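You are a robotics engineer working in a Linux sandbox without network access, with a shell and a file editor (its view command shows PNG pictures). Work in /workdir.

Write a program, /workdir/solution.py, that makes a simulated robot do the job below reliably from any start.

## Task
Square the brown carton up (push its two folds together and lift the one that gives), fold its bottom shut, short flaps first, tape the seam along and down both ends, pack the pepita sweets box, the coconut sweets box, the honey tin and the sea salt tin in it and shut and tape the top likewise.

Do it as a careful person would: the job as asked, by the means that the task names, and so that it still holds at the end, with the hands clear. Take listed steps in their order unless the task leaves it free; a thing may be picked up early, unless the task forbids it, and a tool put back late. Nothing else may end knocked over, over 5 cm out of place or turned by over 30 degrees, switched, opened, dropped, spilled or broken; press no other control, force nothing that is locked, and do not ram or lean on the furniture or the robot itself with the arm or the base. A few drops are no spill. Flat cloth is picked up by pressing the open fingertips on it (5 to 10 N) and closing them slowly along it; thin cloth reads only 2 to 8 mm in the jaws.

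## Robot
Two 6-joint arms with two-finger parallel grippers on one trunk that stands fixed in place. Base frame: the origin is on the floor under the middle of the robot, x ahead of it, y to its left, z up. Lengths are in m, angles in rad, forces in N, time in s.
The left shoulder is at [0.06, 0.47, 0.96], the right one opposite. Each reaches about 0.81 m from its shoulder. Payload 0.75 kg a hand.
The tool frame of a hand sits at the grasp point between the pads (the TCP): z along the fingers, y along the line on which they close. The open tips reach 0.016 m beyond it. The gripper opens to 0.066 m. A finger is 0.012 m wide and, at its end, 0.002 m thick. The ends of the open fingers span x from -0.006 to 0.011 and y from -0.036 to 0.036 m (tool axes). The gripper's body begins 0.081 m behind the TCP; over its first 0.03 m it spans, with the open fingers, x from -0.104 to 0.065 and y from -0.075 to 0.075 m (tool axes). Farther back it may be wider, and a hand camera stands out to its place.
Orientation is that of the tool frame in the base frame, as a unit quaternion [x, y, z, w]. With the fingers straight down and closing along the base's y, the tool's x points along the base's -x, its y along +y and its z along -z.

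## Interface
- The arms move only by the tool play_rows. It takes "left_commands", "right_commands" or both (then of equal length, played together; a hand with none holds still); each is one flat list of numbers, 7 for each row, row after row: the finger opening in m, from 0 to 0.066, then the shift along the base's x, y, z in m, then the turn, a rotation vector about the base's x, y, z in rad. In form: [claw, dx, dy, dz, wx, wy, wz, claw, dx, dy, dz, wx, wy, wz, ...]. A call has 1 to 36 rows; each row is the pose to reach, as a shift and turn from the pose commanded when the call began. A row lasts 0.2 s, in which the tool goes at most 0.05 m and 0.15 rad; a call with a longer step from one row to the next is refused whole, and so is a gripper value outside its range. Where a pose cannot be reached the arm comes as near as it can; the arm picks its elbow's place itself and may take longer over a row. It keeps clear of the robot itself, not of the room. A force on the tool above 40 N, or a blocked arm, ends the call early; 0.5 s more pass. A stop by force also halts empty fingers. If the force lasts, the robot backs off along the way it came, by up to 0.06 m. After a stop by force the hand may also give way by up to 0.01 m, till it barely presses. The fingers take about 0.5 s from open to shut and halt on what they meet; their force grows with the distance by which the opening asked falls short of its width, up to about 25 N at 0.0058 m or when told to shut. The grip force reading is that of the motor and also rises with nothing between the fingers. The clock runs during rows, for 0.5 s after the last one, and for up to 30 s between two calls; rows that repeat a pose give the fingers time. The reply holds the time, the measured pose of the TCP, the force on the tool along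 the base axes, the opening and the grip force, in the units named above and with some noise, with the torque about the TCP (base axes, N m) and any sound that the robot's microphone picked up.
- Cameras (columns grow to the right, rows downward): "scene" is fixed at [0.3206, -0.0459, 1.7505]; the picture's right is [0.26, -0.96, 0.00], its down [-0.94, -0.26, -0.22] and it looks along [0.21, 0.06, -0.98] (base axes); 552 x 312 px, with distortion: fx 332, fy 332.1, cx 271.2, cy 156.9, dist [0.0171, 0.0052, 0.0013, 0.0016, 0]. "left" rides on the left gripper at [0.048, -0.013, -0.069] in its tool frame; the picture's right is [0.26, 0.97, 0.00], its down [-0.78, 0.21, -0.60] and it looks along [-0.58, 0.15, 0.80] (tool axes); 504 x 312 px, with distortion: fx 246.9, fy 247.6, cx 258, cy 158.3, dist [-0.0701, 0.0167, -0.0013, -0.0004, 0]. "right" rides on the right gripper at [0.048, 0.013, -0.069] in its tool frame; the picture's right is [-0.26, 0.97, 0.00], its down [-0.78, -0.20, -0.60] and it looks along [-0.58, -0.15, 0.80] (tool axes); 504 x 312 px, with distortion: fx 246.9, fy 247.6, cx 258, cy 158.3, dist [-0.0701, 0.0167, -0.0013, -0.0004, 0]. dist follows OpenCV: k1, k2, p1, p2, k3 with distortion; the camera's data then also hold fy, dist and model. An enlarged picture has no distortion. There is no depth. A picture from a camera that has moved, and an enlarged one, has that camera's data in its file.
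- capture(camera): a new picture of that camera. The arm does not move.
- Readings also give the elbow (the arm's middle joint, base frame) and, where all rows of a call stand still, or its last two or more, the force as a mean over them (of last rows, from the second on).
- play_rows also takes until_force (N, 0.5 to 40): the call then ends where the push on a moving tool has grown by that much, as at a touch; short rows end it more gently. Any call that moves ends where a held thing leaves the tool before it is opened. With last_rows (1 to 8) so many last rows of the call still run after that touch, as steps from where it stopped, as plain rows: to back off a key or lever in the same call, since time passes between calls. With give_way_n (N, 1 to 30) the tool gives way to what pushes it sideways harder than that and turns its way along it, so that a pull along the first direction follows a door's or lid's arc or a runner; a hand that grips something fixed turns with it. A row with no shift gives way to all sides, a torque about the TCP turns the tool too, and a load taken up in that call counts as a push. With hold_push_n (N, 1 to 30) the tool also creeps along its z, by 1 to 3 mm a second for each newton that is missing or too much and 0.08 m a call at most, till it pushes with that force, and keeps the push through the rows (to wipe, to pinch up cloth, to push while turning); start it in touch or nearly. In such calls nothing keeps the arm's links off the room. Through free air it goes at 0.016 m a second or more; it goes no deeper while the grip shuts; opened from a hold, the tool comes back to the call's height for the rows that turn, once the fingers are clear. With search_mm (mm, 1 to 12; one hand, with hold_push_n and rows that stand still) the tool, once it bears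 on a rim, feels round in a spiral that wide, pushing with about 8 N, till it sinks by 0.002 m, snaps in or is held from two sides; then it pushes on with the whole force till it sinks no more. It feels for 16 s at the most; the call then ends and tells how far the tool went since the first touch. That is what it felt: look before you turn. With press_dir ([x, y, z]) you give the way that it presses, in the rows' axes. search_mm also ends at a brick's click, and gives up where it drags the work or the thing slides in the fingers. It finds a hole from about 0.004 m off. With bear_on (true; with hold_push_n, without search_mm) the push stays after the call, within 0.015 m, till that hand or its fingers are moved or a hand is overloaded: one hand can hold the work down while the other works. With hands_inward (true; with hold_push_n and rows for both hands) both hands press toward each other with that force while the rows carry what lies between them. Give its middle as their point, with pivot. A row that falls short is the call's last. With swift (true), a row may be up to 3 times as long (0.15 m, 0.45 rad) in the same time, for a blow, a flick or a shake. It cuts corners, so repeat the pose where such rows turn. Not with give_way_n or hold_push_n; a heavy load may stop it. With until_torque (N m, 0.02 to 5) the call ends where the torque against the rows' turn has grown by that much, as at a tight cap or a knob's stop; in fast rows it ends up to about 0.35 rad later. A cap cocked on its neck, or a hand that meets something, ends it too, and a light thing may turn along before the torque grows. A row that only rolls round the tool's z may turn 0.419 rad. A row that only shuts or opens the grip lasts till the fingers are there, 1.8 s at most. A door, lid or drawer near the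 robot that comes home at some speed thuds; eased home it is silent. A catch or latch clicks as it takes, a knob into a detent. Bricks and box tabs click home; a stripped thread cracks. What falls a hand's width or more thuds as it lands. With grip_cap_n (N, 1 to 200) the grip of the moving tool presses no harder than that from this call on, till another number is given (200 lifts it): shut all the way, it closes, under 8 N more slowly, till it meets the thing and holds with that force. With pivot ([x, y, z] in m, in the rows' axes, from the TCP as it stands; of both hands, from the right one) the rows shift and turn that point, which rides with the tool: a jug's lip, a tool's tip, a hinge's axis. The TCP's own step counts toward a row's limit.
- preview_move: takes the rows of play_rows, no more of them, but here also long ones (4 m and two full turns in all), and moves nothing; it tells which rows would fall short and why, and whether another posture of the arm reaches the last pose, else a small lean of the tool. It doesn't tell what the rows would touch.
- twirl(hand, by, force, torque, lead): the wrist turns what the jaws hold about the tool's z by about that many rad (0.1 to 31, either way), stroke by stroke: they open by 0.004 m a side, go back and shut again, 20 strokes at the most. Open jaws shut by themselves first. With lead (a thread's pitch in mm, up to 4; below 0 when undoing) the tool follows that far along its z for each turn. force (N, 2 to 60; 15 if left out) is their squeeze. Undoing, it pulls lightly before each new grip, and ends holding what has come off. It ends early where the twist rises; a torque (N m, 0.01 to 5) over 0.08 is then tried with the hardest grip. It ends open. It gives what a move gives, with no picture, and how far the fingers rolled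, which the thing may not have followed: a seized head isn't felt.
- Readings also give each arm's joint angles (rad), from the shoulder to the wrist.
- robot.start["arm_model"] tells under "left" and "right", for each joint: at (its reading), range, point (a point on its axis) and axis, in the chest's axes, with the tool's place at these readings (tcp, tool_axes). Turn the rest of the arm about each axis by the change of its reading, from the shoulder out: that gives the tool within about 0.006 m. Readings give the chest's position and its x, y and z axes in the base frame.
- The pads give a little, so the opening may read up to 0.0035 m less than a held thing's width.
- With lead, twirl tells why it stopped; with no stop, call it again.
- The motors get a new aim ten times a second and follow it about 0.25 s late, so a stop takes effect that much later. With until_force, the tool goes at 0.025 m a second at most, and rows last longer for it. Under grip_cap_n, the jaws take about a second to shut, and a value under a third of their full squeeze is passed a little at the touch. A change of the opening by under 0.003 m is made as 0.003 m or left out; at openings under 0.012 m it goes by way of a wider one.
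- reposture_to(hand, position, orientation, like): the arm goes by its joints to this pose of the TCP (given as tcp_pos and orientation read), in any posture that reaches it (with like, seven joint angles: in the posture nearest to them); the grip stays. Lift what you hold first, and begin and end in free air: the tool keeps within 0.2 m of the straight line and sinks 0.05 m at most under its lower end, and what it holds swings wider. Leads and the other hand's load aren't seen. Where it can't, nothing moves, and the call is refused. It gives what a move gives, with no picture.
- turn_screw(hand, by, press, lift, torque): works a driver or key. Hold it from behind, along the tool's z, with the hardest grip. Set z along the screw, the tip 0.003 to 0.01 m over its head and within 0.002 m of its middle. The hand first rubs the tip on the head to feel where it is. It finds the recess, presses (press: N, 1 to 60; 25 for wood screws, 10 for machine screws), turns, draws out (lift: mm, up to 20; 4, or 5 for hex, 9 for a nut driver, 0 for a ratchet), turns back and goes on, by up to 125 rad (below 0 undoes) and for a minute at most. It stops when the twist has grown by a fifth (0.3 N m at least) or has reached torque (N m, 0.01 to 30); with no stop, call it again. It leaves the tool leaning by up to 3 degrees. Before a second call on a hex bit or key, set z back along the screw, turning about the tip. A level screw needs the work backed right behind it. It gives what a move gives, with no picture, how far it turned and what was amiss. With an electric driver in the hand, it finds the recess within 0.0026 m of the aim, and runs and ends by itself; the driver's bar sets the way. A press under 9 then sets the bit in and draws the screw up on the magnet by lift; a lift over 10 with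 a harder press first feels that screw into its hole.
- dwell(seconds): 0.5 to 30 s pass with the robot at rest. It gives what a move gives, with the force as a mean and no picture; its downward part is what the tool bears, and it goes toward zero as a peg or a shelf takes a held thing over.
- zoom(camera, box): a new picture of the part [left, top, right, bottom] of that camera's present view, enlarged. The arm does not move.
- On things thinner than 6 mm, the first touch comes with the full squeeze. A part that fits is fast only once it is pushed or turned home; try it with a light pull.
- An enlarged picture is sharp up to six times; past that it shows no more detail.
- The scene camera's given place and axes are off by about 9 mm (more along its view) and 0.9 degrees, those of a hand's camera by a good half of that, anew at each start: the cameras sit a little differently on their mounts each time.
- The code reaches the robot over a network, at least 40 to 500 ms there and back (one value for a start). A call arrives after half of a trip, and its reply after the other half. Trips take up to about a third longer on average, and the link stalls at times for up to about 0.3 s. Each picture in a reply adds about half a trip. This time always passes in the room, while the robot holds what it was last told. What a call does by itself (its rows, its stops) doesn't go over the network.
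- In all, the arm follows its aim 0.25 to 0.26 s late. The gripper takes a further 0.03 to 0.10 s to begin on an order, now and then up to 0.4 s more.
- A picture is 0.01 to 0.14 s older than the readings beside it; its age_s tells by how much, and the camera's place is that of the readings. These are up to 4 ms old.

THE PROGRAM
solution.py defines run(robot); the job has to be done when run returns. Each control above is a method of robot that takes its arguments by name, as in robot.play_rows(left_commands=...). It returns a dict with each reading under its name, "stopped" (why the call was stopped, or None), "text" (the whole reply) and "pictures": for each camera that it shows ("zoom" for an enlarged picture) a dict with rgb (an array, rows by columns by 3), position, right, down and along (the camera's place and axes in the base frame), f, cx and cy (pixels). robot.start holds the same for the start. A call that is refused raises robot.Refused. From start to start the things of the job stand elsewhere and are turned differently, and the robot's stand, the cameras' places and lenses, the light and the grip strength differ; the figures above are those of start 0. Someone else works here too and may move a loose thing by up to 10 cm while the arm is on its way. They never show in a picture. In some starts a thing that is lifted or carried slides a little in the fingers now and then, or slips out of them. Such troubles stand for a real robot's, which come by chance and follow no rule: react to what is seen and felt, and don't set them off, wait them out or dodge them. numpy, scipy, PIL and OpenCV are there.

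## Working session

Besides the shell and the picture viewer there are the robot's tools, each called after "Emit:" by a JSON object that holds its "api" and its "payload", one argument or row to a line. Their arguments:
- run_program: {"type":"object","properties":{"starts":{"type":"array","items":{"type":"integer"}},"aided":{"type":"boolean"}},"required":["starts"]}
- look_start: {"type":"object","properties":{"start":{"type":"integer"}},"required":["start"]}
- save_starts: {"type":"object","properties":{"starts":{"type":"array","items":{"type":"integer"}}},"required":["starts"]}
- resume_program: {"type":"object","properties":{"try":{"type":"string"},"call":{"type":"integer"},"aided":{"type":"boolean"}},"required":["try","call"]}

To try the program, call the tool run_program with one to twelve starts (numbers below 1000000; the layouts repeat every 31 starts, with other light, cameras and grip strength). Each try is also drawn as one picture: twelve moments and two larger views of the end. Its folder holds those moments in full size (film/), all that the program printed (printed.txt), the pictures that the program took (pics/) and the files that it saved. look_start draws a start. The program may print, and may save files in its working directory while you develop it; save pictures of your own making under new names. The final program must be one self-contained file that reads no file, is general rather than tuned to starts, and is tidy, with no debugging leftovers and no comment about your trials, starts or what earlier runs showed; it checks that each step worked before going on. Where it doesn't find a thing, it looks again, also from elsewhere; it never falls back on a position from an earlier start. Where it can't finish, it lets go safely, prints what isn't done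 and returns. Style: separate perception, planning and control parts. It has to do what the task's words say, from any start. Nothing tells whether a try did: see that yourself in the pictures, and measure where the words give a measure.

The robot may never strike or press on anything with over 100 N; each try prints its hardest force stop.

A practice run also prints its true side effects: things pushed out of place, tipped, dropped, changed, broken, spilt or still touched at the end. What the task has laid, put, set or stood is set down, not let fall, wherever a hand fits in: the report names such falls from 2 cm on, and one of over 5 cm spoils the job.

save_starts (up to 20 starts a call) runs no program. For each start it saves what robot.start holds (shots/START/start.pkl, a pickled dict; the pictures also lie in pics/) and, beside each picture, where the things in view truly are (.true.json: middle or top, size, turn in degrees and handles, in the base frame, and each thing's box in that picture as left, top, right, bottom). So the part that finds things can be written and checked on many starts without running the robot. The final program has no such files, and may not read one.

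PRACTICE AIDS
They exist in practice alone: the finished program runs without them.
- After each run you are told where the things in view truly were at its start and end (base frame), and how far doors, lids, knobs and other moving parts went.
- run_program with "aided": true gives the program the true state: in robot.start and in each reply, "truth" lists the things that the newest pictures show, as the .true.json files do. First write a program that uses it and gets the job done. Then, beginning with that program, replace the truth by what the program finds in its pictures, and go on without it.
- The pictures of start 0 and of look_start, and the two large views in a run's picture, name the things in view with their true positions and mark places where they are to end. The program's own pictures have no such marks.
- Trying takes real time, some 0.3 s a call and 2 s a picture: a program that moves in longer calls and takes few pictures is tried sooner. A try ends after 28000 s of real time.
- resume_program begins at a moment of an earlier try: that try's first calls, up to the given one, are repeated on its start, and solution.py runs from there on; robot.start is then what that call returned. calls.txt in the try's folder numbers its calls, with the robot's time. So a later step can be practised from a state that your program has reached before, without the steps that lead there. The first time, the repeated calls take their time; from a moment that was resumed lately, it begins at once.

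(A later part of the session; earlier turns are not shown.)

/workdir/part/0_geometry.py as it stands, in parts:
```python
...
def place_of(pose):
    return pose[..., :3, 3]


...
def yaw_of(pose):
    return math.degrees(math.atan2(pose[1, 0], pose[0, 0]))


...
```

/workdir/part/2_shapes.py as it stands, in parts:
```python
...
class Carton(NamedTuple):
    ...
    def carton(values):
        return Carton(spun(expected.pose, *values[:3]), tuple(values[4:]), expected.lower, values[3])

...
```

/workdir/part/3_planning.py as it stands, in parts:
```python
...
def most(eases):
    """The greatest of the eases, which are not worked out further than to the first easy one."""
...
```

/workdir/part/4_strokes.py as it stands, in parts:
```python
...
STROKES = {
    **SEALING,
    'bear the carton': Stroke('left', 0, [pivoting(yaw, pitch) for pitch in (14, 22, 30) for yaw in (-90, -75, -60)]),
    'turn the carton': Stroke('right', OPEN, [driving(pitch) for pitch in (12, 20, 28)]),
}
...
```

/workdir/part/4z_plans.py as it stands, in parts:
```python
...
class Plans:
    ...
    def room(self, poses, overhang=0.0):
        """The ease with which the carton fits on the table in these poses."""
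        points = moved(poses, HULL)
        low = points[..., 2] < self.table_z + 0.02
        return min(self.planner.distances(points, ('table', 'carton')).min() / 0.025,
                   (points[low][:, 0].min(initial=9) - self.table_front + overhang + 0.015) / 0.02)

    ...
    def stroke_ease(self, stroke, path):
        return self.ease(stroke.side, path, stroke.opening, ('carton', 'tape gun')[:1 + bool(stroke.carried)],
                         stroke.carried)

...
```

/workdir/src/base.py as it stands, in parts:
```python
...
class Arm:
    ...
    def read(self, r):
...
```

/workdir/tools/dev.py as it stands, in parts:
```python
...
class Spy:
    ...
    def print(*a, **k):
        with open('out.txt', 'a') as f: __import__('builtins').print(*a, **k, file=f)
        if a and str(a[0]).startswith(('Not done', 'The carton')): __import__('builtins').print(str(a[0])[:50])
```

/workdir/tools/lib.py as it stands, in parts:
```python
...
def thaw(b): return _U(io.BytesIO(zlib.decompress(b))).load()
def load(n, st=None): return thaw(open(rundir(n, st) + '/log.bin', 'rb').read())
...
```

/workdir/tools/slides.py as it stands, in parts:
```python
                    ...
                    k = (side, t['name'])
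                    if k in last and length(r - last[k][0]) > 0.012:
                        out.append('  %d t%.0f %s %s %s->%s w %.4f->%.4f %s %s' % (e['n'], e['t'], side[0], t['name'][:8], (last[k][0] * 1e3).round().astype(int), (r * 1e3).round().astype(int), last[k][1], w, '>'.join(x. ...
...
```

```bash
cd /workdir; cat part/4z_plans.py; sed -n 1,149p part/4_strokes.py; sed -n 231,312p part/4_strokes.py
```

```text
HULL = np.array(list(itertools.product(np.linspace(-0.105, 0.105, 7), np.linspace(-0.075, 0.075, 5),
                                       (-ON_FLAPS, -ON_BOTTOM, 0.03, ON_FLAPS))))


def by_nearness(poses, start):
    """Upright poses, ordered by how little they are shifted and turned from the start."""
    return sorted(poses, key=lambda pose: length(place_of(pose - start)[:2])
                  + 0.002 * abs(wrapped(yaw_of(pose) - yaw_of(start))))


def grid(xs, ys, z, yaws):
    return [upright(x, y, z, yaw) for x, y, yaw in itertools.product(xs, ys, yaws)]


class Plans:
    """Chooses, among the ways to do a piece of work, one that suits this room."""

    def __init__(self, planner, table_z, table_front):
        self.planner, self.table_z, self.table_front = planner, table_z, table_front

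    def ease(self, side, path, opening=0.0, touching=('carton',), carried=()):
        return self.planner.rated(side, path, opening, touching, carried)[0]

    def room(self, poses, overhang=0.0):
        """The ease with which the carton fits on the table in these poses."""
        points = moved(poses, HULL)
        low = points[..., 2] < self.table_z + 0.02
        return min(self.planner.distances(points, ('table', 'carton')).min() / 0.025,
                   (points[low][:, 0].min(initial=9) - self.table_front + overhang + 0.015) / 0.02)

    def retreat(self, side, pose, opening):
        """The pose to which a hand best goes straight to get clear of whatever it is at."""
        def gain(end):
            path = np.linspace(pose, end, 8)
            q = self.planner.arms[side].kinematics.postures(path)[0]
            gaps = self.planner.clearance(side, q, opening, other_arm=True) if (q[1:, 2] > JOINT_LOW[2]).all() else -1
            return np.minimum(gaps, 0.03).mean() - 0.02 * length(place_of(end - pose))

        return max((raised(backed(pose, back), up) for back in (0, 0.03, 0.07) for up in (0, 0.03, 0.07, 0.15)), key=gain)

    def stroke_ease(self, stroke, path):
        return self.ease(stroke.side, path, stroke.opening, ('carton', 'tape gun')[:1 + bool(stroke.carried)],
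                         stroke.carried)

    def stroke(self, name, pose):
        return easiest(STROKES[name].paths, lambda path: self.stroke_ease(STROKES[name], pose @ path), name)

    def work_ease(self, pose):
        """The ease of shutting and taping the carton in this pose, and of turning it over if it stands on its flaps."""
        on_flaps = pose[2, 3] - self.table_z > 0.1
        strokes = (STROKES if on_flaps else SEALING).values()
        return least(itertools.chain([self.room(pose, 0 if on_flaps else 0.02)], (
            most(self.stroke_ease(stroke, pose @ path) for path in stroke.paths) for stroke in strokes)))

    def work_pose(self, height):
        poses = grid(np.arange(0.38, 0.58, 0.015), np.arange(-0.22, -0.03, 0.02), self.table_z + height,
                     range(-24, 13, 6))
        return easiest(by_nearness(poses, upright(0.44, -0.1, 0, -4)), self.work_ease, 'work on the carton')

    def stand_up_paths(self, lying, standing, twists=(0,)):
        """The right hand's paths to stand the carton up. A twisted pinch first turns the carton as it lies."""
        for twist in twists:
            edge = place_of(lying.pose @ pinch(lying, NEAR, 0, 0.012, 0, 0))
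            poses = standing_up(at(edge) @ about_z(twist) @ at(-edge) @ lying.pose, standing)
            if self.room(poses[1:], 0.05) > 0.2:
                for roll, (lean, along) in itertools.product((0, 180), PINCH_LEANS):
                    yield poses @ pinch(lying, NEAR, along, 0.022, lean, roll)

    def stand_up(self, lying, standing):
        return easiest(self.stand_up_paths(lying, standing, (0, -8, -15, 8)), lambda path: 1.5 * self.pinch_ease(path),
                       'stand the carton up')

    def pinch_ease(self, path):
        return self.ease('right', joined(backed(path[0], 0.045), path), 0.04)

    def fold_ease(self, side, path):
        return min(self.ease(side, path) / 0.45, 1)

    def dragging_flat(self, flat):
        """The right hand's path to bring the flat carton where both hands get at its folds, or None if they do."""
        def ease(pose):
            corners = moved(pose @ FLAT_CARTON[0][1], FLAT_CARTON[0][0].edges[:, 0])
            return least(itertools.chain(
                [(moved(pose, [(0, -0.17, 0)])[0, 0] - self.table_front - 0.07) / 0.01,
                 1 if pose is flat else self.planner.distances(corners, ('table', 'carton')).min() / 0.02],
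                (most(self.fold_ease(side, opening_up(side, hold, pose)) for hold in FOLD_HOLDS) for side in SIDES)))

        steps = np.arange(-0.12, 0.121, 0.02)
        pose = easiest([flat] + by_nearness(np.array(grid(steps, steps, 0, [0])) @ flat, flat), ease, 'open the carton')
        if pose is not flat:
            return easiest([slid(flat, pose) @ pressing_flat(lean) for lean in (0, 10, 20)],
                           lambda path: self.ease('right', hovering(path), OPEN), 'move the flat carton')
        return None

    def squaring(self, flat, standing):
        """Where to slide the opened carton so that it can be stood up, and each hand's hold in its fold."""
        holds = {side: [(hold, later) for hold in FOLD_HOLDS if self.fold_ease(side, opening_up(side, hold, flat)) > 0.2
                        for later in (hold, (52, 18, hold[2]), (54, 30, hold[2]))] for side in SIDES}

        def eases(bed):
            yield self.room(standing_up(bed @ LYING, standing), 0.04)
            yield 2 * most(map(self.pinch_ease, self.stand_up_paths(Carton(bed @ LYING), standing)))
            for side in SIDES:
                yield most(self.fold_ease(side, squaring(side, hold, flat, bed)) for hold in holds[side])

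        beds = grid(np.arange(0.4, 0.57, 0.02), np.arange(-0.24, -0.05, 0.03), self.table_z, (-24, -12, 0, 12))
        bed = easiest([flat] + by_nearness(np.array(beds) @ shift(y=0.1), flat), lambda bed: least(eases(bed)),
                      'square the carton up')
        return bed, {side: easiest(holds[side], lambda hold: self.fold_ease(side, squaring(side, hold, flat, bed)),
                                   'hold the folds') for side in SIDES}

    def shifting(self, carton, end):
        """The right hand's path as it slides the standing carton by one of its flaps."""
        return easiest([slid(carton.pose, end) @ pinch(carton, flap, 0, 0.04 - 0.0006 * abs(lean), lean, roll)
                        for lean in (0, 18, -18, 30, -30) for flap in (RIGHT, NEAR) for roll in (0, 180)],
                       self.pinch_ease, 'shift the carton')

    def gun_room(self, poses):
        points = moved(poses, np.vstack([moved(pose, solid.corners) for solid, pose in TAPE_GUN]))
        return min(self.planner.distances(points, ('table', 'tape gun')).min() / 0.03,
                   (poses[..., 0, 3].min() - self.table_front - 0.03) / 0.02)

    def gun_aside(self, gun):
        """A place for the tape gun that leaves more room for the work."""
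        return easiest([spun(gun, dx, dy, 0) for dy in (-0.11, -0.08, -0.05) for dx in (0, -0.04, 0.04)], lambda spot: min(
            self.gun_room(spot), self.ease('right', slid(gun, spot) @ ON_HANDLE, 0.05, ['tape gun'])), 'move the tape gun')

    def hoisting_spot(self, gun, carton_pose):
        """Where to slide the tape gun so that it can be hoisted and carried through the whole stroke."""
        def eases(spot):
            there, back = carrying_gun(spot, carton_pose)
            yield self.gun_room(slid(gun, spot, 4)[1:])
            yield self.ease('right', joined(slid(gun, spot), hoisting(spot)) @ ON_HANDLE, 0.03, ['tape gun'])
            yield 2 * self.ease('right', there, 0.03, ['tape gun'], CARRIED_GUN)
            yield 2 * self.ease('right', back, 0.03, ['tape gun'], CARRIED_GUN)
            yield 4 * self.ease('right', joined(hoisting(spot) @ ON_HANDLE, there, carton_pose @ taping(), back),
                                0.03, ['tape gun', 'carton'])

        spots = grid(np.arange(0.34, 0.59, 0.04), np.arange(-0.68, -0.35, 0.04), gun[2, 3], (-30, -15, 0, 15))
        return easiest([gun] + by_nearness(spots, gun), lambda spot: least(eases(spot)), 'take up the tape gun')

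    def turning(self, start):
        """Where the carton is set down once it is turned over, and each hand's path in two parts."""
        def paths(name, end):
            side = STROKES[name].side
            return [(start @ path, turning_over(side, path, start, end, sense))
                    for path in STROKES[name].paths for sense in (1, -1)[:1 + (side == 'right')]]

        def ease(name, parts):
            return self.stroke_ease(STROKES[name], joined(*parts))

        names, steps = ('bear the carton', 'turn the carton'), np.arange(-0.06, 0.061, 0.02)
        below = raised(start, ON_BOTTOM - ON_FLAPS)
        end = easiest(by_nearness(np.array(grid(steps, steps, 0, [0])) @ below, below), lambda end: least(itertools.chain(
            [self.room(end, 0.01)], (1.5 * most(ease(name, parts) for parts in paths(name, end)) for name in names))),
            'turn the carton over')
        return end, {STROKES[name].side: easiest(paths(name, end), lambda parts: ease(name, parts), name) for name in names}

    def packing_pose(self):
        """A place for the open carton, so far to the right that the goods can be handed over beside it."""
        poses = grid(np.arange(0.42, 0.57, 0.02), np.arange(-0.34, -0.21, 0.02), self.table_z + ON_BOTTOM, (6, 15))
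        return easiest(by_nearness(poses, upright(0.47, -0.3, 0, 12)), lambda pose: least(itertools.chain(
            [self.room(pose)], (self.ease('right', pose @ slot.path, OPEN) for slot in SLOTS.values()))), 'pack the carton')

    def packing_ease(self, name, path):
        return min(self.ease('right', joined(backed(path[0], 0.06), path), OPEN, [*GOODS, 'carton']),
                   self.ease('right', joined(backed(path[0], 0.06), path[:2]), OPEN, [name]))

    def packings(self, name, pose, carton_pose):
        return [packing(name, same, carton_pose) for same in alike(name, pose)]

    def within_reach(self, name, pose, carton_pose):
        """The ease with which the right hand packs one of the goods from this pose."""
        return most(self.packing_ease(name, path) for path in self.packings(name, pose, carton_pose))

    def pack(self, name, pose, carton_pose):
        return easiest(self.packings(name, pose, carton_pose), lambda path: self.packing_ease(name, path), f'pack the {name}')

    def handing_ease(self, name, path):
        return self.ease('left', joined(backed(path[0], 0.06), path, backed(path[-1], 0.06)), OPEN, [name])

    def grips(self, name, pose):
        """The ways for the left hand to take one of the goods: each a pose that looks the same, and a hold."""
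        return [(same, hold) for hold in holds_on(name) for same in alike(name, pose)
                if self.handing_ease(name, hovering([same @ hold], 0.065)[::-1]) > 0.3]

    def dragging_box(self, name, pose):
        """The left hand's path to draw a box nearer that is too far off to be grasped."""
        outward = place_of(pose - self.planner.arms['left'].kinematics.mount)
        pose = max(alike(name, pose), key=lambda same: same[:3, 1] @ outward)
        return easiest([slid(pose, pose @ shift(y=-0.09)) @ pressing_box(name, pitch) for pitch in range(60, 20, -6)],
                       lambda path: self.ease('left', hovering(path), 0.035, [name]), f'get at the {name}')

    def handing_over(self, name, pose, carton_pose):
        """The left hand's path as it sets one of the goods down where the right hand gets at it."""
        def paths(spot):
            outline = moved(spot, GOODS[name].edges[:, 0])
            if (self.planner.distances(outline, ('table', name)).min() > 0.012
                    and self.within_reach(name, spot, carton_pose) > 0.5):
                ends = [spot] if name.endswith('box') else []
                for (same, hold), turn in itertools.product(grips, (0, 180) if ends else (0, 20, -20)):
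                    end = (spot if ends else at(place_of(spot - same)) @ same) @ about_z(turn)
                    yield lifted_across(same, end) @ hold

        grips = self.grips(name, pose)
        spots = grid(np.arange(max(0.33, self.table_front + 0.05), 0.56, 0.03), np.arange(-0.12, 0.08, 0.02), self.table_z,
                     (-20, 0, 20, 40) if name.endswith('box') else [0])
        return easiest((path for spot in by_nearness(spots, upright(0.38, -0.02, 0, 5)) for path in paths(spot)),
                       lambda path: 1.5 * self.handing_ease(name, path), f'hand the {name} over')


# ======================================================================================================
# Planning: the hands' paths for each piece of work
# ======================================================================================================

def raised(pose, height):
    return shift(z=height) @ pose


def backed(pose, distance):
    return pose @ shift(z=-distance)


def joined(*paths):
    return np.concatenate([np.reshape(path, (-1, 4, 4)) for path in paths])


def hovering(path, height=0.05):
    return joined(raised(path[0], height), path)


def slid(start, end, count=13):
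    """Poses from one to another that is shifted and turned about the upright."""
    part = np.linspace(0, 1, count)
    return at(part[:, None] * place_of(end - start)) @ spun(start, 0, 0, part * yaw_of(end @ inverse(start)))


def in_fold(side, hold, wall=0.0, tilt=0.0, gap=0.0):
    """A hand's closed tips in its fold, with the right wall lifted by `wall` and the lowest one by `tilt`."""
    (pitch, lean, along), (wall, tilt, gap) = hold, np.broadcast_arrays(np.radians(wall), np.radians(tilt), gap)
    if side == 'left':
        return shift(along, gap, CARD + 0.205 * np.sin(tilt)) @ aimed(-90, pitch, -90) @ about_y(-lean)
    tips = shift(along, -0.2 * np.cos(tilt) - 0.14 * np.cos(wall) - gap, CARD + 0.005 * np.sin(tilt) + 0.14 * np.sin(wall))
    return tips @ aimed(90, pitch, 90) @ about_y(-lean)


# Steeper or more leaning hands would meet the fold's upper lip before their tips are in its groove.
FOLD_HOLDS = [(pitch, lean, along) for pitch, lean in ((50, 0), (48, 12), (48, -12), (54, 0), (47, 24), (52, 12))
              for along in (-0.02, -0.038)]
LIFTED = 78                # so far the right wall is lifted, which leaves room for the left hand
OVERBENT = 137             # so far the creases are bent for them to spring back to square


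def opening_up(side, hold, flat):
    return hovering(flat @ in_fold(side, hold, (2, 2, 45, LIFTED), gap=(0.014, 0, 0, 0)), 0.03)


def overbending(side, holds, flat, bed):
    """A hand's path as the opened carton is brought to the bed, bent past square there and let go."""
    return joined(flat @ in_fold(side, holds[0], LIFTED, 25),
                  bed @ in_fold(side, holds[1], (LIFTED, LIFTED, LIFTED, 82, 87, 87),
                                (35, OVERBENT - LIFTED, 35, 18, 6, 6), (0, 0, 0, 0, 0, 0.012)))


def squaring(side, holds, flat, bed):
    return joined(opening_up(side, holds[0], flat), overbending(side, holds, flat, bed))


def pressing_flat(lean):
    return shift(-0.02, -0.15, 2.8 * CARD) @ aimed(0, 90 - lean)


# From the flat carton's frame to that of the squared one, which lies with its bottom toward the robot.
LYING = shift(0, -0.1, HALF_WIDE + CARD / 2) @ about_y(-90) @ about_z(90)
ON_FLAPS, ON_BOTTOM = HALF_HIGH + FLAP, HALF_HIGH + CARD


def pinch(carton, flap, along, depth, lean, roll):
    """A hand that has a flap between its fingers, in the carton's frame."""
    hinge = at(moved(carton.shear, [place_of(HINGES[flap])])[0]) @ about_z(90 * flap - carton.skew * (1 - flap % 2))
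    return hinge @ about_y(-carton.upper[flap]) @ shift(0, along, FLAP - depth) @ aimed(90, 90 - lean, roll)


PINCH_LEANS = (-20, 0.005), (-30, 0), (-40, -0.005), (-48, -0.015)


def standing_up(lying, standing):
    """The carton's poses as it is tipped up over its far edge while it is brought round to where it is to stand."""
    part = np.linspace(0, 1, 19)
    tip = 90 * np.minimum(part * 1.3, 1)
    yaw = wrapped(yaw_of(standing) - yaw_of(lying))
    middle = place_of(lying) + part[:, None] * place_of(standing - lying)
    middle[:, 2] = (standing[2, 3] + ON_FLAPS * (np.sin(np.radians(tip)) - 1)
                    + (HALF_WIDE + CARD / 2) * np.cos(np.radians(tip)))
    return at(middle) @ about_z(yaw * part ** 2) @ at(-place_of(lying)) @ lying @ about_x(tip)


def on_flap(flap, angle, radius, along=0.0):
    """The point on a flap's outer face, as a pose with the carton's axes."""
    return at(place_of(HINGES[flap] @ about_y(-np.asarray(angle)) @ shift(0.003, along, radius)))


def against_flap(pose, flap, angle):
    return -(pose @ HINGES[flap] @ about_y(-angle))[:3, 0]


FINGER_TAPER = 0.445       # how fast a finger thickens from its tip

# A push on an upright flap's face would shove the light carton away, so the closed fingers' sloping side bears down
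# on its edge. Each row: the flap's angle, where on it they bear, how far their tips jut beyond that, and their pitch.
ONTO_EDGE = (0, 0.082, 0.02, 4), (0, FLAP, 0.02, 4)
NEAR_FOLD, LEFT_FOLD, RIGHT_FOLD = (
    ONTO_EDGE + tuple((angle, FLAP, beyond, pitch) for angle, pitch in ((28, 12), (42, 20), *last))
    for beyond, *last in ((0.016, (58, 23), (73, 26), (86, 31)), (0.019, (58, 26), (72, 33), (84, 40)),
                          (0.019, (58, 23), (75, 26), (89, 27))))
FAR_FOLD = ((0, 0.082, 0.02, 40), (0, FLAP, 0.02, 40), (28, FLAP, 0.02, 33), (42, FLAP, 0.02, 35),
            (58, FLAP, 0.018, 44), (75, 0.054, 0, 54), (90, 0.052, 0, 64))
SHORT_PUSHES = np.outer((0, 4, 9, 7, 5, 5, 6), -Z)
LONG_PUSHES = np.outer((0, 5, 11, 9, 8, 7, 8), -Z) + np.outer((0, 0, 2, 2, 1.5, 1, 0), -X)      # in the hinge's axes


def folding(flap, rows, along, yaw, roll):
    angle, radius, beyond, pitch = np.transpose(rows)
    return hovering(on_flap(flap, angle, radius, along) @ aimed(yaw, pitch) @ shift(-FINGER_TAPER * beyond, 0, beyond)
                    @ about_z(roll), 0.03)


def easing_off(path):
    """The way back from a fold, on which the flap rises without the tips catching on its edge."""
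    return raised(path[:-5:-1], vec(0.003, 0.01, 0.02, 0.035))


ASTRIDE = 0.055            # the opening of a hand that stands astride a wall or a flap


def nipping(lean, side):
    """The right hand comes down astride the near wall, where it can nip the near flap against that wall.

    It leans toward the robot, and a little to one side so that its camera clears the long flaps.
    """
    hand = about_y(-lean) @ aimed(90, 90 + 8 * side, 90 + 90 * side)
    inner_tips = shift(vec(0.022, 0.04, 0.047, 0.046, 0.039) - HALF_LONG, -0.022 * side,
                       vec(0.06, 0.045, 0.028, 0.003, -0.022) + HALF_HIGH - CARD)
    return hovering(inner_tips @ hand @ shift(y=-side * ASTRIDE / 2), 0.03)


PRESSING = vec(24, 42, 58, 75, 90)       # the angles through which a flap that has sprung back is pressed down again


def backing(yaw):
    """The left hand's closed tips stand at the near wall, so that the carton cannot slide toward the robot."""
    return shift(-HALF_LONG - vec(0.025, 0.003), -0.022, 0.03) @ aimed(yaw, 28, -90)


def holding_far_short(pitch):
    """The right hand stands astride the right flap, and its inner finger brings the far flap down."""
    tip = on_flap(FAR, PRESSING + 4, 0.052, -0.028)
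    return hovering(tip @ aimed(0, pitch - (90 - PRESSING) / 5) @ shift(y=-ASTRIDE / 2), 0.035)


    hands[-2:, 1, 3] = path[0][1, 3]
    return frames @ hands


class Stroke(NamedTuple):
    """A piece of work for one hand, with the paths in the carton's frame that would do it, the best first."""

    side: str
    opening: float
    paths: list
    carried: tuple = ()


SEALING = {
    'tape the seam': Stroke('right', 0.023, [taping()], CARRIED_GUN),
    'fold the far flap': Stroke('right', 0, [folding(FAR, FAR_FOLD, (yaw - 5) / 700, yaw, 90) for yaw in (5, 15)]),
    'fold the near flap': Stroke('left', 0, [folding(NEAR, NEAR_FOLD, 0.008, yaw, -90) for yaw in (-10, -18, -26)]),
    'nip the near flap': Stroke('right', ASTRIDE, [nipping(lean, side) for lean in (4, 12) for side in (1, -1)]),
    'back the carton': Stroke('left', 0, [backing(yaw) for yaw in (-20, -35, -45)]),
    'hold the far flap': Stroke('right', ASTRIDE, [holding_far_short(pitch) for pitch in (78, 72)]),
    'fold the left flap': Stroke('left', 0, [folding_left_long(yaw) for yaw in (-90, -75, -62, -52)]),
    'fold the right flap': Stroke('right', 0, [folding(RIGHT, RIGHT_FOLD, 0.03, yaw, 90) for yaw in (90, 75)]),
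    'hold the flaps': Stroke('left', 0, [holding_shut(yaw) for yaw in (-72, -80, -88, -62)]),
}
STROKES = {
    **SEALING,
    'bear the carton': Stroke('left', 0, [pivoting(yaw, pitch) for pitch in (14, 22, 30) for yaw in (-90, -75, -60)]),
    'turn the carton': Stroke('right', OPEN, [driving(pitch) for pitch in (12, 20, 28)]),
}


class Slot(NamedTuple):
    """How the right hand holds one of the goods, in that thing's frame, and where in the carton it lets go."""

    hold: np.ndarray
    end: np.ndarray
    shove: float = 0.0     # so far it comes along the floor at the last, which closes up what is there

    @property
    def path(self):
        lowest = shift(-self.shove, 0, -ON_BOTTOM) @ self.end
        inward = np.outer((-0.45, -0.4, -0.08, 0), place_of(lowest))
        return joined(shift(*inward.T[:2], (0.17, 0.13, 0.08, 0)) @ lowest, shift(self.shove) @ lowest)


# The hand is wider than the carton. So it holds the goods by their tops, and leans over the middle to clear the flaps.
# The low box goes to the near end, where the flap is bent far in.
SLOTS = {
    'honey tin': Slot(shift(z=0.031) @ aimed(0, 64), upright(0.053, -0.036, 0.053, 21) @ about_y(-15) @ aimed(-90, 58)),
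    'sea salt tin': Slot(shift(z=0.031) @ aimed(0, 67), upright(0.052, 0.031, 0.052, -26) @ about_y(-15) @ aimed(90, 57)),
    'coconut sweets box': Slot(shift(0.012, 0, 0.029) @ aimed(0, 67), shift(0.014, 0.034, 0.047) @ aimed(90, 67), 0.014),
    'pepita sweets box': Slot(shift(0.022, 0, 0.019) @ aimed(0, 74), upright(-0.043, 0.038, 0.048, 4) @ about_y(15) @ aimed(90, 59)),
}


def holds_on(name):
    """The ways for a hand to hold one of the goods firmly, in that thing's frame."""
    middle = raised(at(GOODS[name].corners.mean(0)), 0.002)
    return [middle @ aimed(0, pitch, roll) for roll in (0, 180) for pitch in (75, 60, 48)]


def alike(name, pose):
    """The poses in which one of the goods looks the same."""
    return pose @ about_z(np.arange(0, 360, 20 if name.endswith('tin') else 180))


def pressing_box(name, pitch):
    """The fingertips press on a box's lid, so near its far edge that it does not tip as they draw it along."""
    _, half_width, height = GOODS[name].corners.max(0)
    return shift(0, half_width - 0.01, height + 0.001) @ aimed(90, pitch)


def lifted_across(start, end, height=0.065):
    return joined(start, raised(slid(start, end, 7), height), end)


def packing(name, pose, carton_pose):
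    """The right hand's path from one of the goods into the carton."""
    start, down = pose @ SLOTS[name].hold, carton_pose @ SLOTS[name].path
    return joined(start, raised(start, down[0, 2, 3] - start[2, 3]), down)
```

```bash
cd /workdir; cat part/3_planning.py; ls -d runs/*/pics 2>/dev/null | tr '\n' ' '; sed -n 1,22p runs/079_start9/out.txt | cut -c1-170
```

```text
# ======================================================================================================
# Planning: reach, clearance and ways through free air
# ======================================================================================================

class Setback(Exception):
    """Something did not go as planned."""


class Unseen(Setback):
    """A thing is not found."""


SIDES = ('left', 'right')
STRAIGHT_WRIST = 0.22      # nearer than this to straight, the wrist cannot follow rows
EASY = 0.8
RESTING = vec(0.1, -0.5, 1.9, 0, 1.4, 0)
ROBOT_STAND = {'platform': ((-0.4, -0.72, 0.79), (0.18, 0.72, 0.833)), 'mast': ((-0.4, -0.2, 0.8), (0.0, 0.2, 2.0))}


class Planner:
    """Knows what stands in the room, as boxes, and finds what the arms can do among it."""

    def __init__(self, arms):
        self.arms = arms
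        self.boxes = {}
        self.random = np.random.default_rng(0)
        for name, corners in ROBOT_STAND.items():
            self.put(name, corners)

    def put(self, name, corners, pose=np.eye(4)):
        low, high = np.min(corners, 0), np.max(corners, 0)
        self.boxes[name] = [(inverse(pose @ at((low + high) / 2)), (high - low) / 2)]

    def put_shape(self, name, shape):
        self.boxes[name] = [(inverse(pose @ at(solid.corners.mean(0))), np.ptp(solid.corners, axis=0) / 2)
                            for solid, pose in shape]

    def forget(self, name):
        self.boxes.pop(name, None)

    def distances(self, points, ignored=()):
        """How far each point is from the nearest thing."""
        nearest = np.full(points.shape[:-1], np.inf)
        for name in self.boxes.keys() - set(ignored):
            for into, half in self.boxes[name]:
                beyond = np.abs(points @ into[:3, :3].T + into[:3, 3]) - half
                nearest = np.minimum(nearest, length(np.maximum(beyond, 0)) + np.minimum(beyond.max(-1), 0))
        return nearest

    def gaps(self, side, q, opening, touching=(), other_arm=False, carried=()):
        """For each posture, how far each of the arm's balls is from the room, from the arm and from the other arm."""
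        arm = self.arms[side]
        centres, radii = arm.kinematics.balls(q, opening, carried or arm.carried)
        gaps = self.distances(centres, touching) + 0.02 * bool(touching) * (radii <= 0.01)
        foot = length(centres[..., 9:, :] - place_of(arm.kinematics.mount) + 0.1 * Z) - 0.1
        upper_arm = (length(centres[..., 9:, None, :] - centres[..., None, :4, :]) - radii[:4]).min(-1)
        gaps[..., 9:] = np.min([gaps[..., 9:], foot, upper_arm], 0)
        if other_arm:
            others, other_radii = self.arms[SIDES[side == 'left']].balls()
            gaps = np.minimum(gaps, (length(centres[..., None, :] - others) - other_radii).min(-1) - 0.01)
        return gaps - radii

    def clearance(self, *arguments, **options):
        return self.gaps(*arguments, **options).min(-1)

    def rated(self, side, path, opening, touching=(), carried=()):
        """The ease of a hand's path, up to 1 and below 0 if it cannot be done, and the posture to begin in."""
        path = np.reshape(path, (-1, 4, 4))
        arm, options = self.arms[side], [(-9.0, -9.0, None)]
        for q in arm.kinematics.postures(filled_in([np.concatenate([path[:1], path])], 0.02, 6)[0]):
            if np.isfinite(q).all():
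                slack = min((q - JOINT_LOW).min() - 0.03, (JOINT_HIGH - q).min() - 0.03,
                            2 * (np.abs(q[:, 4]).min() - STRAIGHT_WRIST), 1 - np.abs(np.diff(q, axis=0)).max())
                ease = min(slack / 0.25, 1)
                if ease > -1:
                    ease = min(ease, self.clearance(side, q, opening, touching, carried=carried).min() / 0.02)
                options.append((ease - 0.02 * np.abs(q[0] - arm.q).max(), ease, q[0]))
        return max(options, key=lambda option: option[0])[1:]

    def route(self, side, goal):
        """Postures that lead through free air from the arm's present one to the goal."""
        arm = self.arms[side]
        ends = np.array([arm.goal_q, goal])
        end_gaps = self.gaps(side, ends, arm.opening, other_arm=True)

        def free(q, margin):
            near_ends = (end_gaps - 0.003 + 0.03 * length(q[:, None] - ends)[..., None]).min(1)
            return (self.gaps(side, q, arm.opening, other_arm=True) > np.minimum(margin, near_ends)).all(1)

        for count, margin in ((0, 0.028), (150, 0.028), (400, 0.022), (700, 0.012), (700, 0.003)):
            nodes = ends[0] + self.random.uniform(-0.2, 1.2, (count, 1)).clip(0, 1) * (ends[1] - ends[0])
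            nodes += self.random.normal(size=(count, 6)) * self.random.uniform(0.05, 0.7, (count, 1))
            usable = ((nodes > JOINT_LOW + 0.1) & (nodes < JOINT_HIGH - 0.1)).all(1) & (np.abs(nodes[:, 4]) > 0.35)
            nodes = np.vstack([ends, nodes[usable & free(nodes, margin + 0.01)]])
            costs = length((nodes[:, None] - nodes) * [1, 1, 1, 0.5, 0.5, 0.3]) + 0.05
            checked = set()
            for _ in range(600):
                after = dijkstra(costs, indices=1, return_predecessors=True)[1]
                if after[0] < 0:
                    break
                way = [0]
                while way[-1] != 1:
                    way.append(after[way[-1]])
                for i, j in set(zip(way, way[1:])) - checked:
                    checked.add((i, j))
                    if not free(np.linspace(nodes[i], nodes[j], 2 + int(costs[i, j] / 0.03)), margin).all():
                        costs[i, j] = costs[j, i] = 0
                if costs[way[:-1], way[1:]].all():
                    return nodes[way]
        raise Setback(f'no free way for the {side} arm')

    def viewpoints(self, side, target, near, far, count=20000):
        """Free postures in which the hand's camera has the target in sight, and the camera's places."""
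        low, high = vec(-0.6, -0.9, 0.7, -2.2, 0.45, -2.6), vec(1.3, 0.8, 2.5, 2.2, 1.9, 2.6)
        q = self.random.uniform(low, high, (count, 6))
        hands = self.arms[side].kinematics.hand(q)
        eyes = moved(hands, [(0.046, 0, -0.085)])[:, 0]
        gaze = hands[:, :3, :3] @ unit(vec(-0.36, -0.08 * self.arms[side].kinematics.mirror, 0.93))
        distance = length(target - eyes)
        good = ((unit(target - eyes) * gaze).sum(1) > 0.96) & (distance > near) & (distance < far)
        good[good] = self.clearance(side, q[good], OPEN, other_arm=True) > 0.04
        return q[good], eyes[good]

    def tour(self, side, targets, stops):
        """So many viewpoints for each target, as different as can be in every joint, in a short order."""
        chosen = [self.arms[side].q]
        for q in [self.viewpoints(side, target, 0.3, 0.62, 60000)[0] for target in targets] * stops:
            chosen.append(q[length((q[:, None] - chosen) / q.std(0)).min(1).argmax()])
        ordered = [chosen.pop(0)]
        while chosen:
            ordered.append(chosen.pop(length(np.array(chosen) - ordered[-1]).argmin()))
        return ordered[1:]


def least(eases):
    """The least of the eases, which are not worked out further than to the first that cannot be done."""
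    lowest = 1.0
    for ease in eases:
        lowest = min(lowest, ease)
        if lowest <= 0:
            break
    return lowest


def most(eases):
    """The greatest of the eases, which are not worked out further than to the first easy one."""
    greatest = -9.0
    for ease in eases:
        greatest = max(greatest, ease)
        if greatest > EASY:
            break
    return greatest


def easiest(options, ease, what):
    """The first of the options that is easy, or else the easiest that can be done."""
    best, best_ease = None, 0.0
    for option in options:
        own = ease(option)
        if own > EASY:
            return option
        if own > best_ease * 1.1:
            best, best_ease = option, own
    if not best_ease:
        raise Setback(f'no room or reach to {what}')
    return best


83 t132 find the thi car [4 4 0] tap [6 4 0] pep [1 4 0] coc [0 5 0] hon [1 5 0] sea [1 4 0] table 0.730 0.430
97 t162 make room car [4 4 0] tap [7 1 1] pep [1 4 0] coc [0 5 0] hon [1 5 0] sea [1 4 0] table 0.730 0.430
seat [0.6, -1.1] seat [0.0, -0.6] 136 30 0.3414 0.0113 LW=30 [ 0  6 -3] [1 0 0] [ 3 -8  1] [ 0 -2  0]
147 t246 square the c carton [ 0.54  -0.177  0.804] yaw 95.2 sk 0 fl [0 0 0 0] | true [ 0.533 -0.201  0.732] -81.0 LW=92
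162 up LW=84 [1 0 0] [0 2 2] [2 1 1] [0 3 1]
164 t279 stand it up carton [ 0.545 -0.12   0.851] yaw -12.0 sk 0 fl [0 0 0 0] | true [ 0.555 -0.038  0.851] 177.0 LW=83
193 t312 moved carton [ 0.545 -0.112  0.851] yaw -7.9 sk 9 fl [-1  0  0  0] | true [ 0.563 -0.047  0.851] 172.0 LW=81
213 t337 creased carton [ 0.535 -0.114  0.851] yaw -8.8 sk 2 fl [45 -1  0  0] | true [ 0.546 -0.048  0.851] 171.0 LBF=44 LW=87
240 t370 creased carton [ 0.536 -0.111  0.851] yaw -10.2 sk 3 fl [45 -1 42  0] | true [ 0.55  -0.045  0.851] 169.0 LBF=44 LW=87 RBF=40
253 nipped 0.0164 LBF=44 LW=88 RBF=152 [0 0 0] [-1  2  3] [0 0 0] [-3  3  0]
262 t402 nipped carton [ 0.534 -0.106  0.851] yaw -9.0 sk 1 fl [46  0 89  0] | true [ 0.544 -0.04   0.851] 171.0 LBF=44 LW=88 RBF=91
299 locked FBF=89 LBF=96 LW=87 RBF=91 [ 1 -1  5] [2 2 2] [0 0 3] [-2  5 -2]
299 SETBACK the right hand cannot reach attempt:1913>seal:2269>fold_long_flaps:2152>move>postures_along
Setback: the right hand cannot reach
340 locked FBF=89 LBF=95 LW=87 RBF=91 [ 2 -1  5] [2 3 2] [-2 -1  3] [ 1 -1 -1]
340 SETBACK the right hand cannot reach attempt:1913>seal:2269>fold_long_flaps:2152>move>postures_along
Setback: the right hand cannot reach
380 locked LBF=93 LW=87 RBF=91 [0 0 6] [2 1 1] [-2 -2  2] [ 0 -1  1]
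398 held FBF=87 LW=87 RBF=91 [ 1 -2 13] [-1 -1  5] [0 0 0] [-3  2 -3]
406 SETBACK no room or reach to take up the tape gun attempt:1913>seal:2271>tape_seam:2171>hoisting_spot>easiest
Setback: no room or reach to take up the tape gun
426 locked KBF=53 LW=87 RBF=91 [0 0 6] [2 1 1] [ 0 -1  0] [-1  4  1]
```

```bash
cd /workdir; grep -n "def why" -A28 tools/world.py; cat > /tmp/a.py <<'E'
exec(open('/workdir/tools/lib.py').read())
log, marks = load(79, 9)
print(sorted(marks))
for n in sorted(marks)[4:12]:
    j = thaw(marks[n])[0]; p = j.carton.pose
    print(n, place_of(p), round(yaw_of(p),1), 'room %.2f' % j.plans.room(p), {k[:14]: round(float(most(j.plans.stroke_ease(s, p @ q) for q in s.paths)), 2) for k, s in STROKES.items()})
E
python3 /tmp/a.py; sed -n 100,193p part/0_geometry.py
```

```text
32:def why(pl,s,path,opening=.02,touching=('carton',),carried=()):
33-    """digit = ease; r reach, s singular, 4/6 -> f/t, c collision, e elbow"""
34-    e=pl.rated(s,path,opening,touching,carried)[0]
35-    if e>0: return str(min(9,int(e*10)))
36-    path=joined(path); out=[]
37-    for q in pl.arms[s].kinematics.postures(filled_in([joined(path[0],path)],.02,6)[0]):
38-        if not np.isfinite(q).all() or q[:,2].min()<.38: return '.'
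39-        sl=np.r_[np.minimum(q-JOINT_LOW,JOINT_HIGH-q).min(0)-.03-(abs(np.diff(q,axis=0)).max(0)>3),abs(q[:,4]).min()-STRAIGHT_WRIST,pl.clearance(s,q,opening,touching,carried=carried).min()]
40-        out.append((sl.min(),'wSefbtsc'[sl.argmin()]))
41-    return max(out)[1]
42-
43-def blame(pl,s,path,opening=.02,touching=('carton',),carried=()):
44-    path=joined(path); out=[]; K=pl.arms[s].kinematics
45-    for q in K.postures(filled_in([joined(path[0],path)],.02,6)[0]):
46-        if not np.isfinite(q).all(): return 'unreachable %s'%np.isfinite(q).all(1).mean()
47-        sl=np.r_[np.minimum(q-JOINT_LOW,JOINT_HIGH-q).min(0)-.03,2*(abs(q[:,4]).min()-STRAIGHT_WRIST),1-abs(np.diff(q,axis=0)).max()]/.25
48-        c,r=K.balls(q,opening,carried); G={}
49-        for n in pl.boxes.keys()-set(touching):
50-            g=pl.distances(c,pl.boxes.keys()-{n})-r; g[...,r<=.01]+=.02*bool(touching); G[n]=(round(g.min()*1e3),np.unravel_index(g.argmin(),g.shape))
51-        n=min(G,key=lambda n:G[n][0]); out.append((round(sl.min(),2),'wSefbtsj'[sl.argmin()],n,G[n][0],'ball%d@%d/%d'%(G[n][1][1],G[n][1][0],len(q))))
52-    return ' '.join(map(str,max(out)))
[83, 97, 121, 147, 164, 193, 213, 240, 262, 393, 438, 468, 551, 567, 599, 644, 658, 703, 717, 762, 776, 810, 827, 859, 883, 907, 932, 984, 1010, 1101, 1124, 1128]
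164 [ 0.545  -0.12    0.8506] -12.0 room 0.59 {'tape the seam': 0.64, 'fold the far f': 1.0, 'fold the near ': 0.67, 'nip the near f': 1.0, 'back the carto': 1.0, 'hold the far f': 0.92, 'fold the left ': 0.54, 'fold the right': 1.0, 'hold the flaps': 0.83, 'bear the carto': 0.75, 'turn the carto': 1.0}
193 [ 0.5449 -0.1116  0.8506] -7.9 room 0.78 {'tape the seam': -9.0, 'fold the far f': 0.99, 'fold the near ': 0.69, 'nip the near f': 1.0, 'back the carto': 1.0, 'hold the far f': 1.0, 'fold the left ': 0.54, 'fold the right': 1.0, 'hold the flaps': 1.0, 'bear the carto': 0.81, 'turn the carto': 1.0}
213 [ 0.535  -0.1137  0.8506] -8.8 room 0.24 {'tape the seam': 0.49, 'fold the far f': 1.0, 'fold the near ': 0.81, 'nip the near f': 1.0, 'back the carto': 1.0, 'hold the far f': 1.0, 'fold the left ': 0.69, 'fold the right': 1.0, 'hold the flaps': 1.0, 'bear the carto': 0.86, 'turn the carto': 1.0}
240 [ 0.5364 -0.111   0.8506] -10.2 room 0.24 {'tape the seam': 0.61, 'fold the far f': 1.0, 'fold the near ': 0.89, 'nip the near f': 1.0, 'back the carto': 1.0, 'hold the far f': 0.99, 'fold the left ': 0.69, 'fold the right': 1.0, 'hold the flaps': 1.0, 'bear the carto': 0.81, 'turn the carto': 1.0}
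262 [ 0.5338 -0.106   0.8506] -9.0 room 0.16 {'tape the seam': 0.5, 'fold the far f': 1.0, 'fold the near ': 0.97, 'nip the near f': 1.0, 'back the carto': 1.0, 'hold the far f': 0.91, 'fold the left ': 0.87, 'fold the right': 1.0, 'hold the flaps': 0.87, 'bear the carto': 0.91, 'turn the carto': 1.0}
393 [ 0.5323 -0.1079  0.8506] -6.9 room 0.20 {'tape the seam': 0.12, 'fold the far f': 0.98, 'fold the near ': 0.88, 'nip the near f': 1.0, 'back the carto': 1.0, 'hold the far f': 0.97, 'fold the left ': 0.89, 'fold the right': 1.0, 'hold the flaps': 1.0, 'bear the carto': 0.98, 'turn the carto': 1.0}
438 [ 0.5328 -0.1033  0.8506] -7.8 room 0.18 {'tape the seam': 0.31, 'fold the far f': 1.0, 'fold the near ': 0.99, 'nip the near f': 1.0, 'back the carto': 1.0, 'hold the far f': 0.83, 'fold the left ': 0.95, 'fold the right': 1.0, 'hold the flaps': 1.0, 'bear the carto': 0.98, 'turn the carto': 1.0}
468 [ 0.5329 -0.107   0.8506] -7.7 room 0.19 {'tape the seam': 0.32, 'fold the far f': 0.99, 'fold the near ': 0.92, 'nip the near f': 1.0, 'back the carto': 1.0, 'hold the far f': 0.94, 'fold the left ': 0.89, 'fold the right': 1.0, 'hold the flaps': 0.97, 'bear the carto': 0.96, 'turn the carto': -3.04}
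    """A hand that points to the azimuth and down by the pitch; unrolled, its camera is underneath."""
    return about_z(azimuth) @ about_y(90 + np.asarray(pitch)) @ about_z(roll)


def filled_in(paths, step, turn):
    """Paths of equal length with poses put in, so that no step is over `step` m or `turn` degrees."""
    paths = [np.asarray(path) for path in paths]
    shifts = [np.diff(place_of(path), axis=0) for path in paths]
    turns = [turn_of(path[1:] @ inverse(path[:-1])) for path in paths]
    counts = np.maximum(length(np.array(shifts)) / step, np.degrees(length(np.array(turns))) / turn)
    counts = np.maximum(np.ceil(counts.max(axis=0) - 1e-6), 1).astype(int)
    leg = np.repeat(np.arange(len(counts)), counts)
    part = np.concatenate([np.arange(1, n + 1) / n for n in counts])[:, None]
    result = []
    for path, along, around in zip(paths, shifts, turns):
        poses = turned(around[leg] * part) @ path[leg]
        poses[:, :3, 3] = place_of(path[leg]) + along[leg] * part
        result.append(np.concatenate([path[:1], poses]))
    return result


OPEN = 0.066
FINGERTIPS = shift(0.002, 0, 0.016)
JOINT_LOW = vec(-3.054, -1.815, 0.35, -3.054, -1.833, -3.054)
JOINT_HIGH = vec(3.054, 1.222, 2.9, 3.054, 2.199, 3.054)
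JOINT_GIVE = vec(14, 2.6, 2.85, 12.4, 7.3, 10) * 1e-3      # rad per N m
JOINT_DRAG = vec(5, 10.3, 7, 3.2, 2.5, 5) * 1e-3           # rad by which friction holds a joint back
LINK_MASSES = ((1, 0.8, (0.042, 0, 0.21)), (2, 0.75, (0, 0, 0.18)), (6, 0.8, (-0.02, 0, -0.121)))


class Kinematics:
    """One arm's geometry, with the errors of its mount and of its joints' zeros."""

    UPPER_ARM = shift(0.0595, 0, 0.3)
    FOREARM = shift(0, 0, 0.3)
    HAND = shift(0, 0, 0.1998) @ FINGERTIPS

    def __init__(self, side, errors=np.zeros(12)):
        self.mirror = -1.0 if side == 'left' else 1.0
        self.signs = vec(self.mirror, 1, 1, self.mirror, 1, self.mirror)
        self.zeros = errors[:6]
        self.mount = at(vec(0.06, -0.47 * self.mirror, 0.96) + errors[6:9]) @ turned(errors[9:12])

    def links(self, q):
        """The poses of the six joints and of the hand."""
        a = np.moveaxis(np.degrees((q + self.zeros) * self.signs), -1, 0)
        steps = (self.mount @ about_z(a[0]), about_y(a[1]), self.UPPER_ARM @ about_y(a[2]),
                 self.FOREARM @ about_z(a[3]), about_y(a[4]), about_z(a[5]), self.HAND)
        return list(itertools.accumulate(steps, np.matmul))

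    def hand(self, q):
        return self.links(q)[6]

    def postures(self, hand):
        """The two sets of joint angles that reach each pose; not numbers where it is out of reach."""
        wrist = inverse(self.mount) @ hand @ inverse(self.HAND)
        x, y, z = np.moveaxis(place_of(wrist), -1, 0)
        upper, fore, kink = math.hypot(0.0595, 0.3), 0.3, math.atan2(0.0595, 0.3)
        cos = (x * x + y * y + z * z - upper ** 2 - fore ** 2) / (2 * upper * fore)
        bend = np.arccos(np.where(np.abs(cos) <= 1, cos, np.nan))
        waist = np.arctan2(y, x)
        lean = np.arctan2(np.hypot(x, y), z) - np.arctan2(fore * np.sin(bend), upper + fore * cos)
        rest = about_y(-np.degrees(lean + bend)) @ about_z(-np.degrees(waist)) @ wrist
        both = [np.stack([waist, lean - kink, bend + kink,
                          np.arctan2(k * rest[..., 1, 2], k * rest[..., 0, 2]),
                          k * np.arccos(np.clip(rest[..., 2, 2], -1, 1)),
                          np.arctan2(k * rest[..., 2, 1], -k * rest[..., 2, 0])], -1) for k in (1, -1)]
        return np.array(both) * self.signs - self.zeros

    def torques(self, links, link, point, force):
        """What a force at a point of one link does to the joints."""
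        joints = np.stack(links[:6], -3)
        axes = np.stack([joints[..., i, :3, k] for i, k in enumerate((2, 1, 1, 2, 1, 2))], -2)
        levers = moved(links[link], [point]) - place_of(joints)
        moments = np.cross(levers, np.asarray(force)[..., None, :])
        return (moments * axes).sum(-1) * self.signs * (np.arange(6) <= link)

    def balls(self, q, opening, carried=()):
        """Centres and radii of balls that cover the arm, and what it carries, at each posture."""
        fingers = [(x, side * (opening / 2 + y), z, r) for side in (-1, 1) for x, y, z, r in (
            (0, 0.002, -0.006, 0.006), (-0.001, 0.005, -0.021, 0.010),
            (-0.002, 0.009, -0.043, 0.017), (-0.002, 0.01, -0.071, 0.025))]
        rail = [(-0.017, y, -0.101, 0.027) for y in (-0.055, -0.02, 0.02, 0.055)]
        body = [(-0.057, 0, -0.136, 0.03), (-0.092, 0, -0.131, 0.032), (0.046, 0.013 * self.mirror, -0.086, 0.02),
                (0, 0, -0.14, 0.04), (0, 0, -0.18, 0.04), (0, 0, -0.216, 0.042)]
        upper_arm = [(0, 0, z, 0.055) for z in (0.05, 0.13, 0.21, 0.29)]
        forearm = [(0, 0, 0, 0.06)] + [(0, 0, z, 0.042) for z in (0.07, 0.13, 0.19, 0.25)]
        links = self.links(q)
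        groups = [(links[1], np.array(upper_arm)), (links[2], np.array(forearm)),
                  (links[6], np.array(fingers + rail + body + list(carried)))]
        return (np.concatenate([moved(pose, group[:, :3]) for pose, group in groups], -2),
                np.concatenate([group[:, 3] for _, group in groups]))
```

```bash
cd /workdir; sed -e 's/length(r - last\[k\]\[0\]) > 0.012/(length(r - last[k][0]) > 0.004 if "gun" not in t["name"] else abs(length(r + [0, 0, 0.027]) - length(last[k][0] + [0, 0, 0.027])) > 0.0075)/' tools/slides.py > /tmp/sl.py; python3 /tmp/sl.py 71 2>&1 | cut -c1-150 | grep -v '^holds'; grep -l "left the tool" runs/07*/out.txt | while read f; do echo $f $(grep SETBACK $f | grep "left the tool" | grep -v nip_near | sed 's/stopped.*measured one//' | cut -c1-90); done
```

```text
071_start9
3
  502 t749 r honey ti [ 6 -3  7]->[ 3 -7  9] w 0.0530->0.0530 pack>move 
072_start9
9
  606 t880 r sea salt [ 8 -4  9]->[10  3  7] w 0.0530->0.0530 attempt>pack>move 
  642 t933 l coconut  [ 2 -1  7]->[ 6 -6  2] w 0.0493->0.0493 pack>hand_over>move 
  665 t962 r coconut  [15 -4  3]->[ 50  -5 100] w 0.0493->0.0257 attempt>pack>move stopped in row 8 (right hand): the held thing left the tool;
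  694 t1002 r coconut  [15 -5  4]->[18  5  3] w 0.0493->0.0493 attempt>pack>move 
  730 t1050 l pepita s [-4 -2  4]->[ 0 -5  0] w 0.0474->0.0474 pack>hand_over>move 
073_start9 holds 0
074_start9 holds 1
075_start12
12
  610 t913 r coconut  [12  3  1]->[9 0 2] w 0.0491->0.0491 attempt>pack>move 
075_start18
11
  585 t838 r red tape [-52   8 -27]->[-43  13 -26] w 0.0194->0.0191 tape_seam>bear_gun>move 
  694 t988 r honey ti [7 0 5]->[ 5 -6  4] w 0.0531->0.0531 attempt>pack>move 
  731 t1038 r sea salt [8 2 6]->[5 7 6] w 0.0534->0.0534 attempt>pack>move 
  786 t1120 r coconut  [9 2 3]->[13  7  1] w 0.0496->0.0493 attempt>pack>move 
  844 t1218 r pepita s [16  2 -1]->[22  7  1] w 0.0476->0.0476 attempt>pack>move 
075_start3 holds 2
075_start7
12
  472 t731 l honey ti [ 6  1 -2]->[2 0 1] w 0.0510->0.0515 pack>hand_over>move 
  551 t837 r sea salt [8 1 5]->[1 3 8] w 0.0530->0.0530 attempt>pack>move 
  588 t884 l coconut  [ 1  6 -5]->[ 4  0 -5] w 0.0493->0.0493 pack>hand_over>move 
  612 t917 r coconut  [18  1 -1]->[11  2  2] w 0.0495->0.0495 attempt>pack>move 
  648 t965 l pepita s [-1  6 -1]->[ 2  0 -2] w 0.0475->0.0475 pack>hand_over>move 
076_start3 holds 1
077_start3 holds 1
078_start1
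5
  395 t619 r red tape [-65  22  -1]->[-60  24 -27] w 0.0188->0.0183 tape_seam>bear_gun>move 
078_start14 holds 4
078_start18
6
  747 t1102 r red tape [-52   7 -36]->[-43  11 -31] w 0.0191->0.0191 tape_seam>bear_gun>move 
  851 t1255 r red tape [-53   8 -11]->[-45  13 -29] w 0.0191->0.0186 tape_seam>bear_gun>move 
078_start3
13
  657 t891 r honey ti [-2  1 10]->[ 3  8 10] w 0.0529->0.0529 pack>put_in>move 
  716 t969 r sea salt [-2  2  9]->[ 0 -7 10] w 0.0529->0.0529 pack>put_in>move 
  753 t1016 l coconut  [ 5  3 -3]->[-3  3  0] w 0.0494->0.0494 pack>hand_over>move 
  774 t1044 r coconut  [9 2 5]->[14 -7  2] w 0.0491->0.0491 pack>put_in>move 
  811 t1091 l pepita s [-6 -4 -1]->[-5  2  0] w 0.0475->0.0475 pack>hand_over>move 
079_start1
2
  318 t514 r red tape [-53  22 -19]->[-132   21  -42] w 0.0197->0.0167 tape_seam>bear_gun>move 
079_start14
12
  558 t966 r sea salt [ 8  2 10]->[ 5  4 13] w 0.0528->0.0528 pack>put_in>move 
  608 t1046 l coconut  [6 5 3]->[5 2 0] w 0.0494->0.0494 pack>hand_over>move 
  633 t1090 r coconut  [18  2  4]->[13  2  8] w 0.0494->0.0494 pack>put_in>move 
  690 t1181 r pepita s [29  2 -1]->[24  1  2] w 0.0476->0.0476 pack>put_in>move 
079_start18
11
  475 t718 r honey ti [9 1 5]->[ 6 -6  6] w 0.0531->0.0531 pack>put_in>move 
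  514 t768 r sea salt [9 2 9]->[7 6 8] w 0.0531->0.0531 pack>put_in>move 
  570 t850 r coconut  [10  2  5]->[13  6  3] w 0.0496->0.0496 pack>put_in>move 
  628 t931 r pepita s [16  1  0]->[22  6  1] w 0.0476->0.0476 pack>put_in>move 
  869 t1262 r red tape [-56   5 -31]->[-46  11 -29] w 0.0197->0.0191 tape_seam>bear_gun>move 
079_start9
12
  641 t938 r honey ti [ 8 -4  6]->[ 6 -6 10] w 0.0530->0.0530 pack>put_in>move 
  701 t1019 r sea salt [ 6 -3  7]->[7 4 5] w 0.0530->0.0530 pack>put_in>move 
  737 t1067 l coconut  [-4 -2  3]->[ 2 -6 -1] w 0.0493->0.0493 pack>hand_over>move 
  760 t1102 r coconut  [14 -5  2]->[18  6  1] w 0.0493->0.0493 pack>put_in>move 
  790 t1146 l pepita s [ 0 -2  4]->[ 6 -5  0] w 0.0474->0.0474 pack>hand_over>move 
runs/075_start12/out.txt
runs/075_start3/out.txt
runs/075_start4/out.txt
runs/075_start7/out.txt
runs/078_start14/out.txt
runs/079_start14/out.txt
runs/079_start9/out.txt
```

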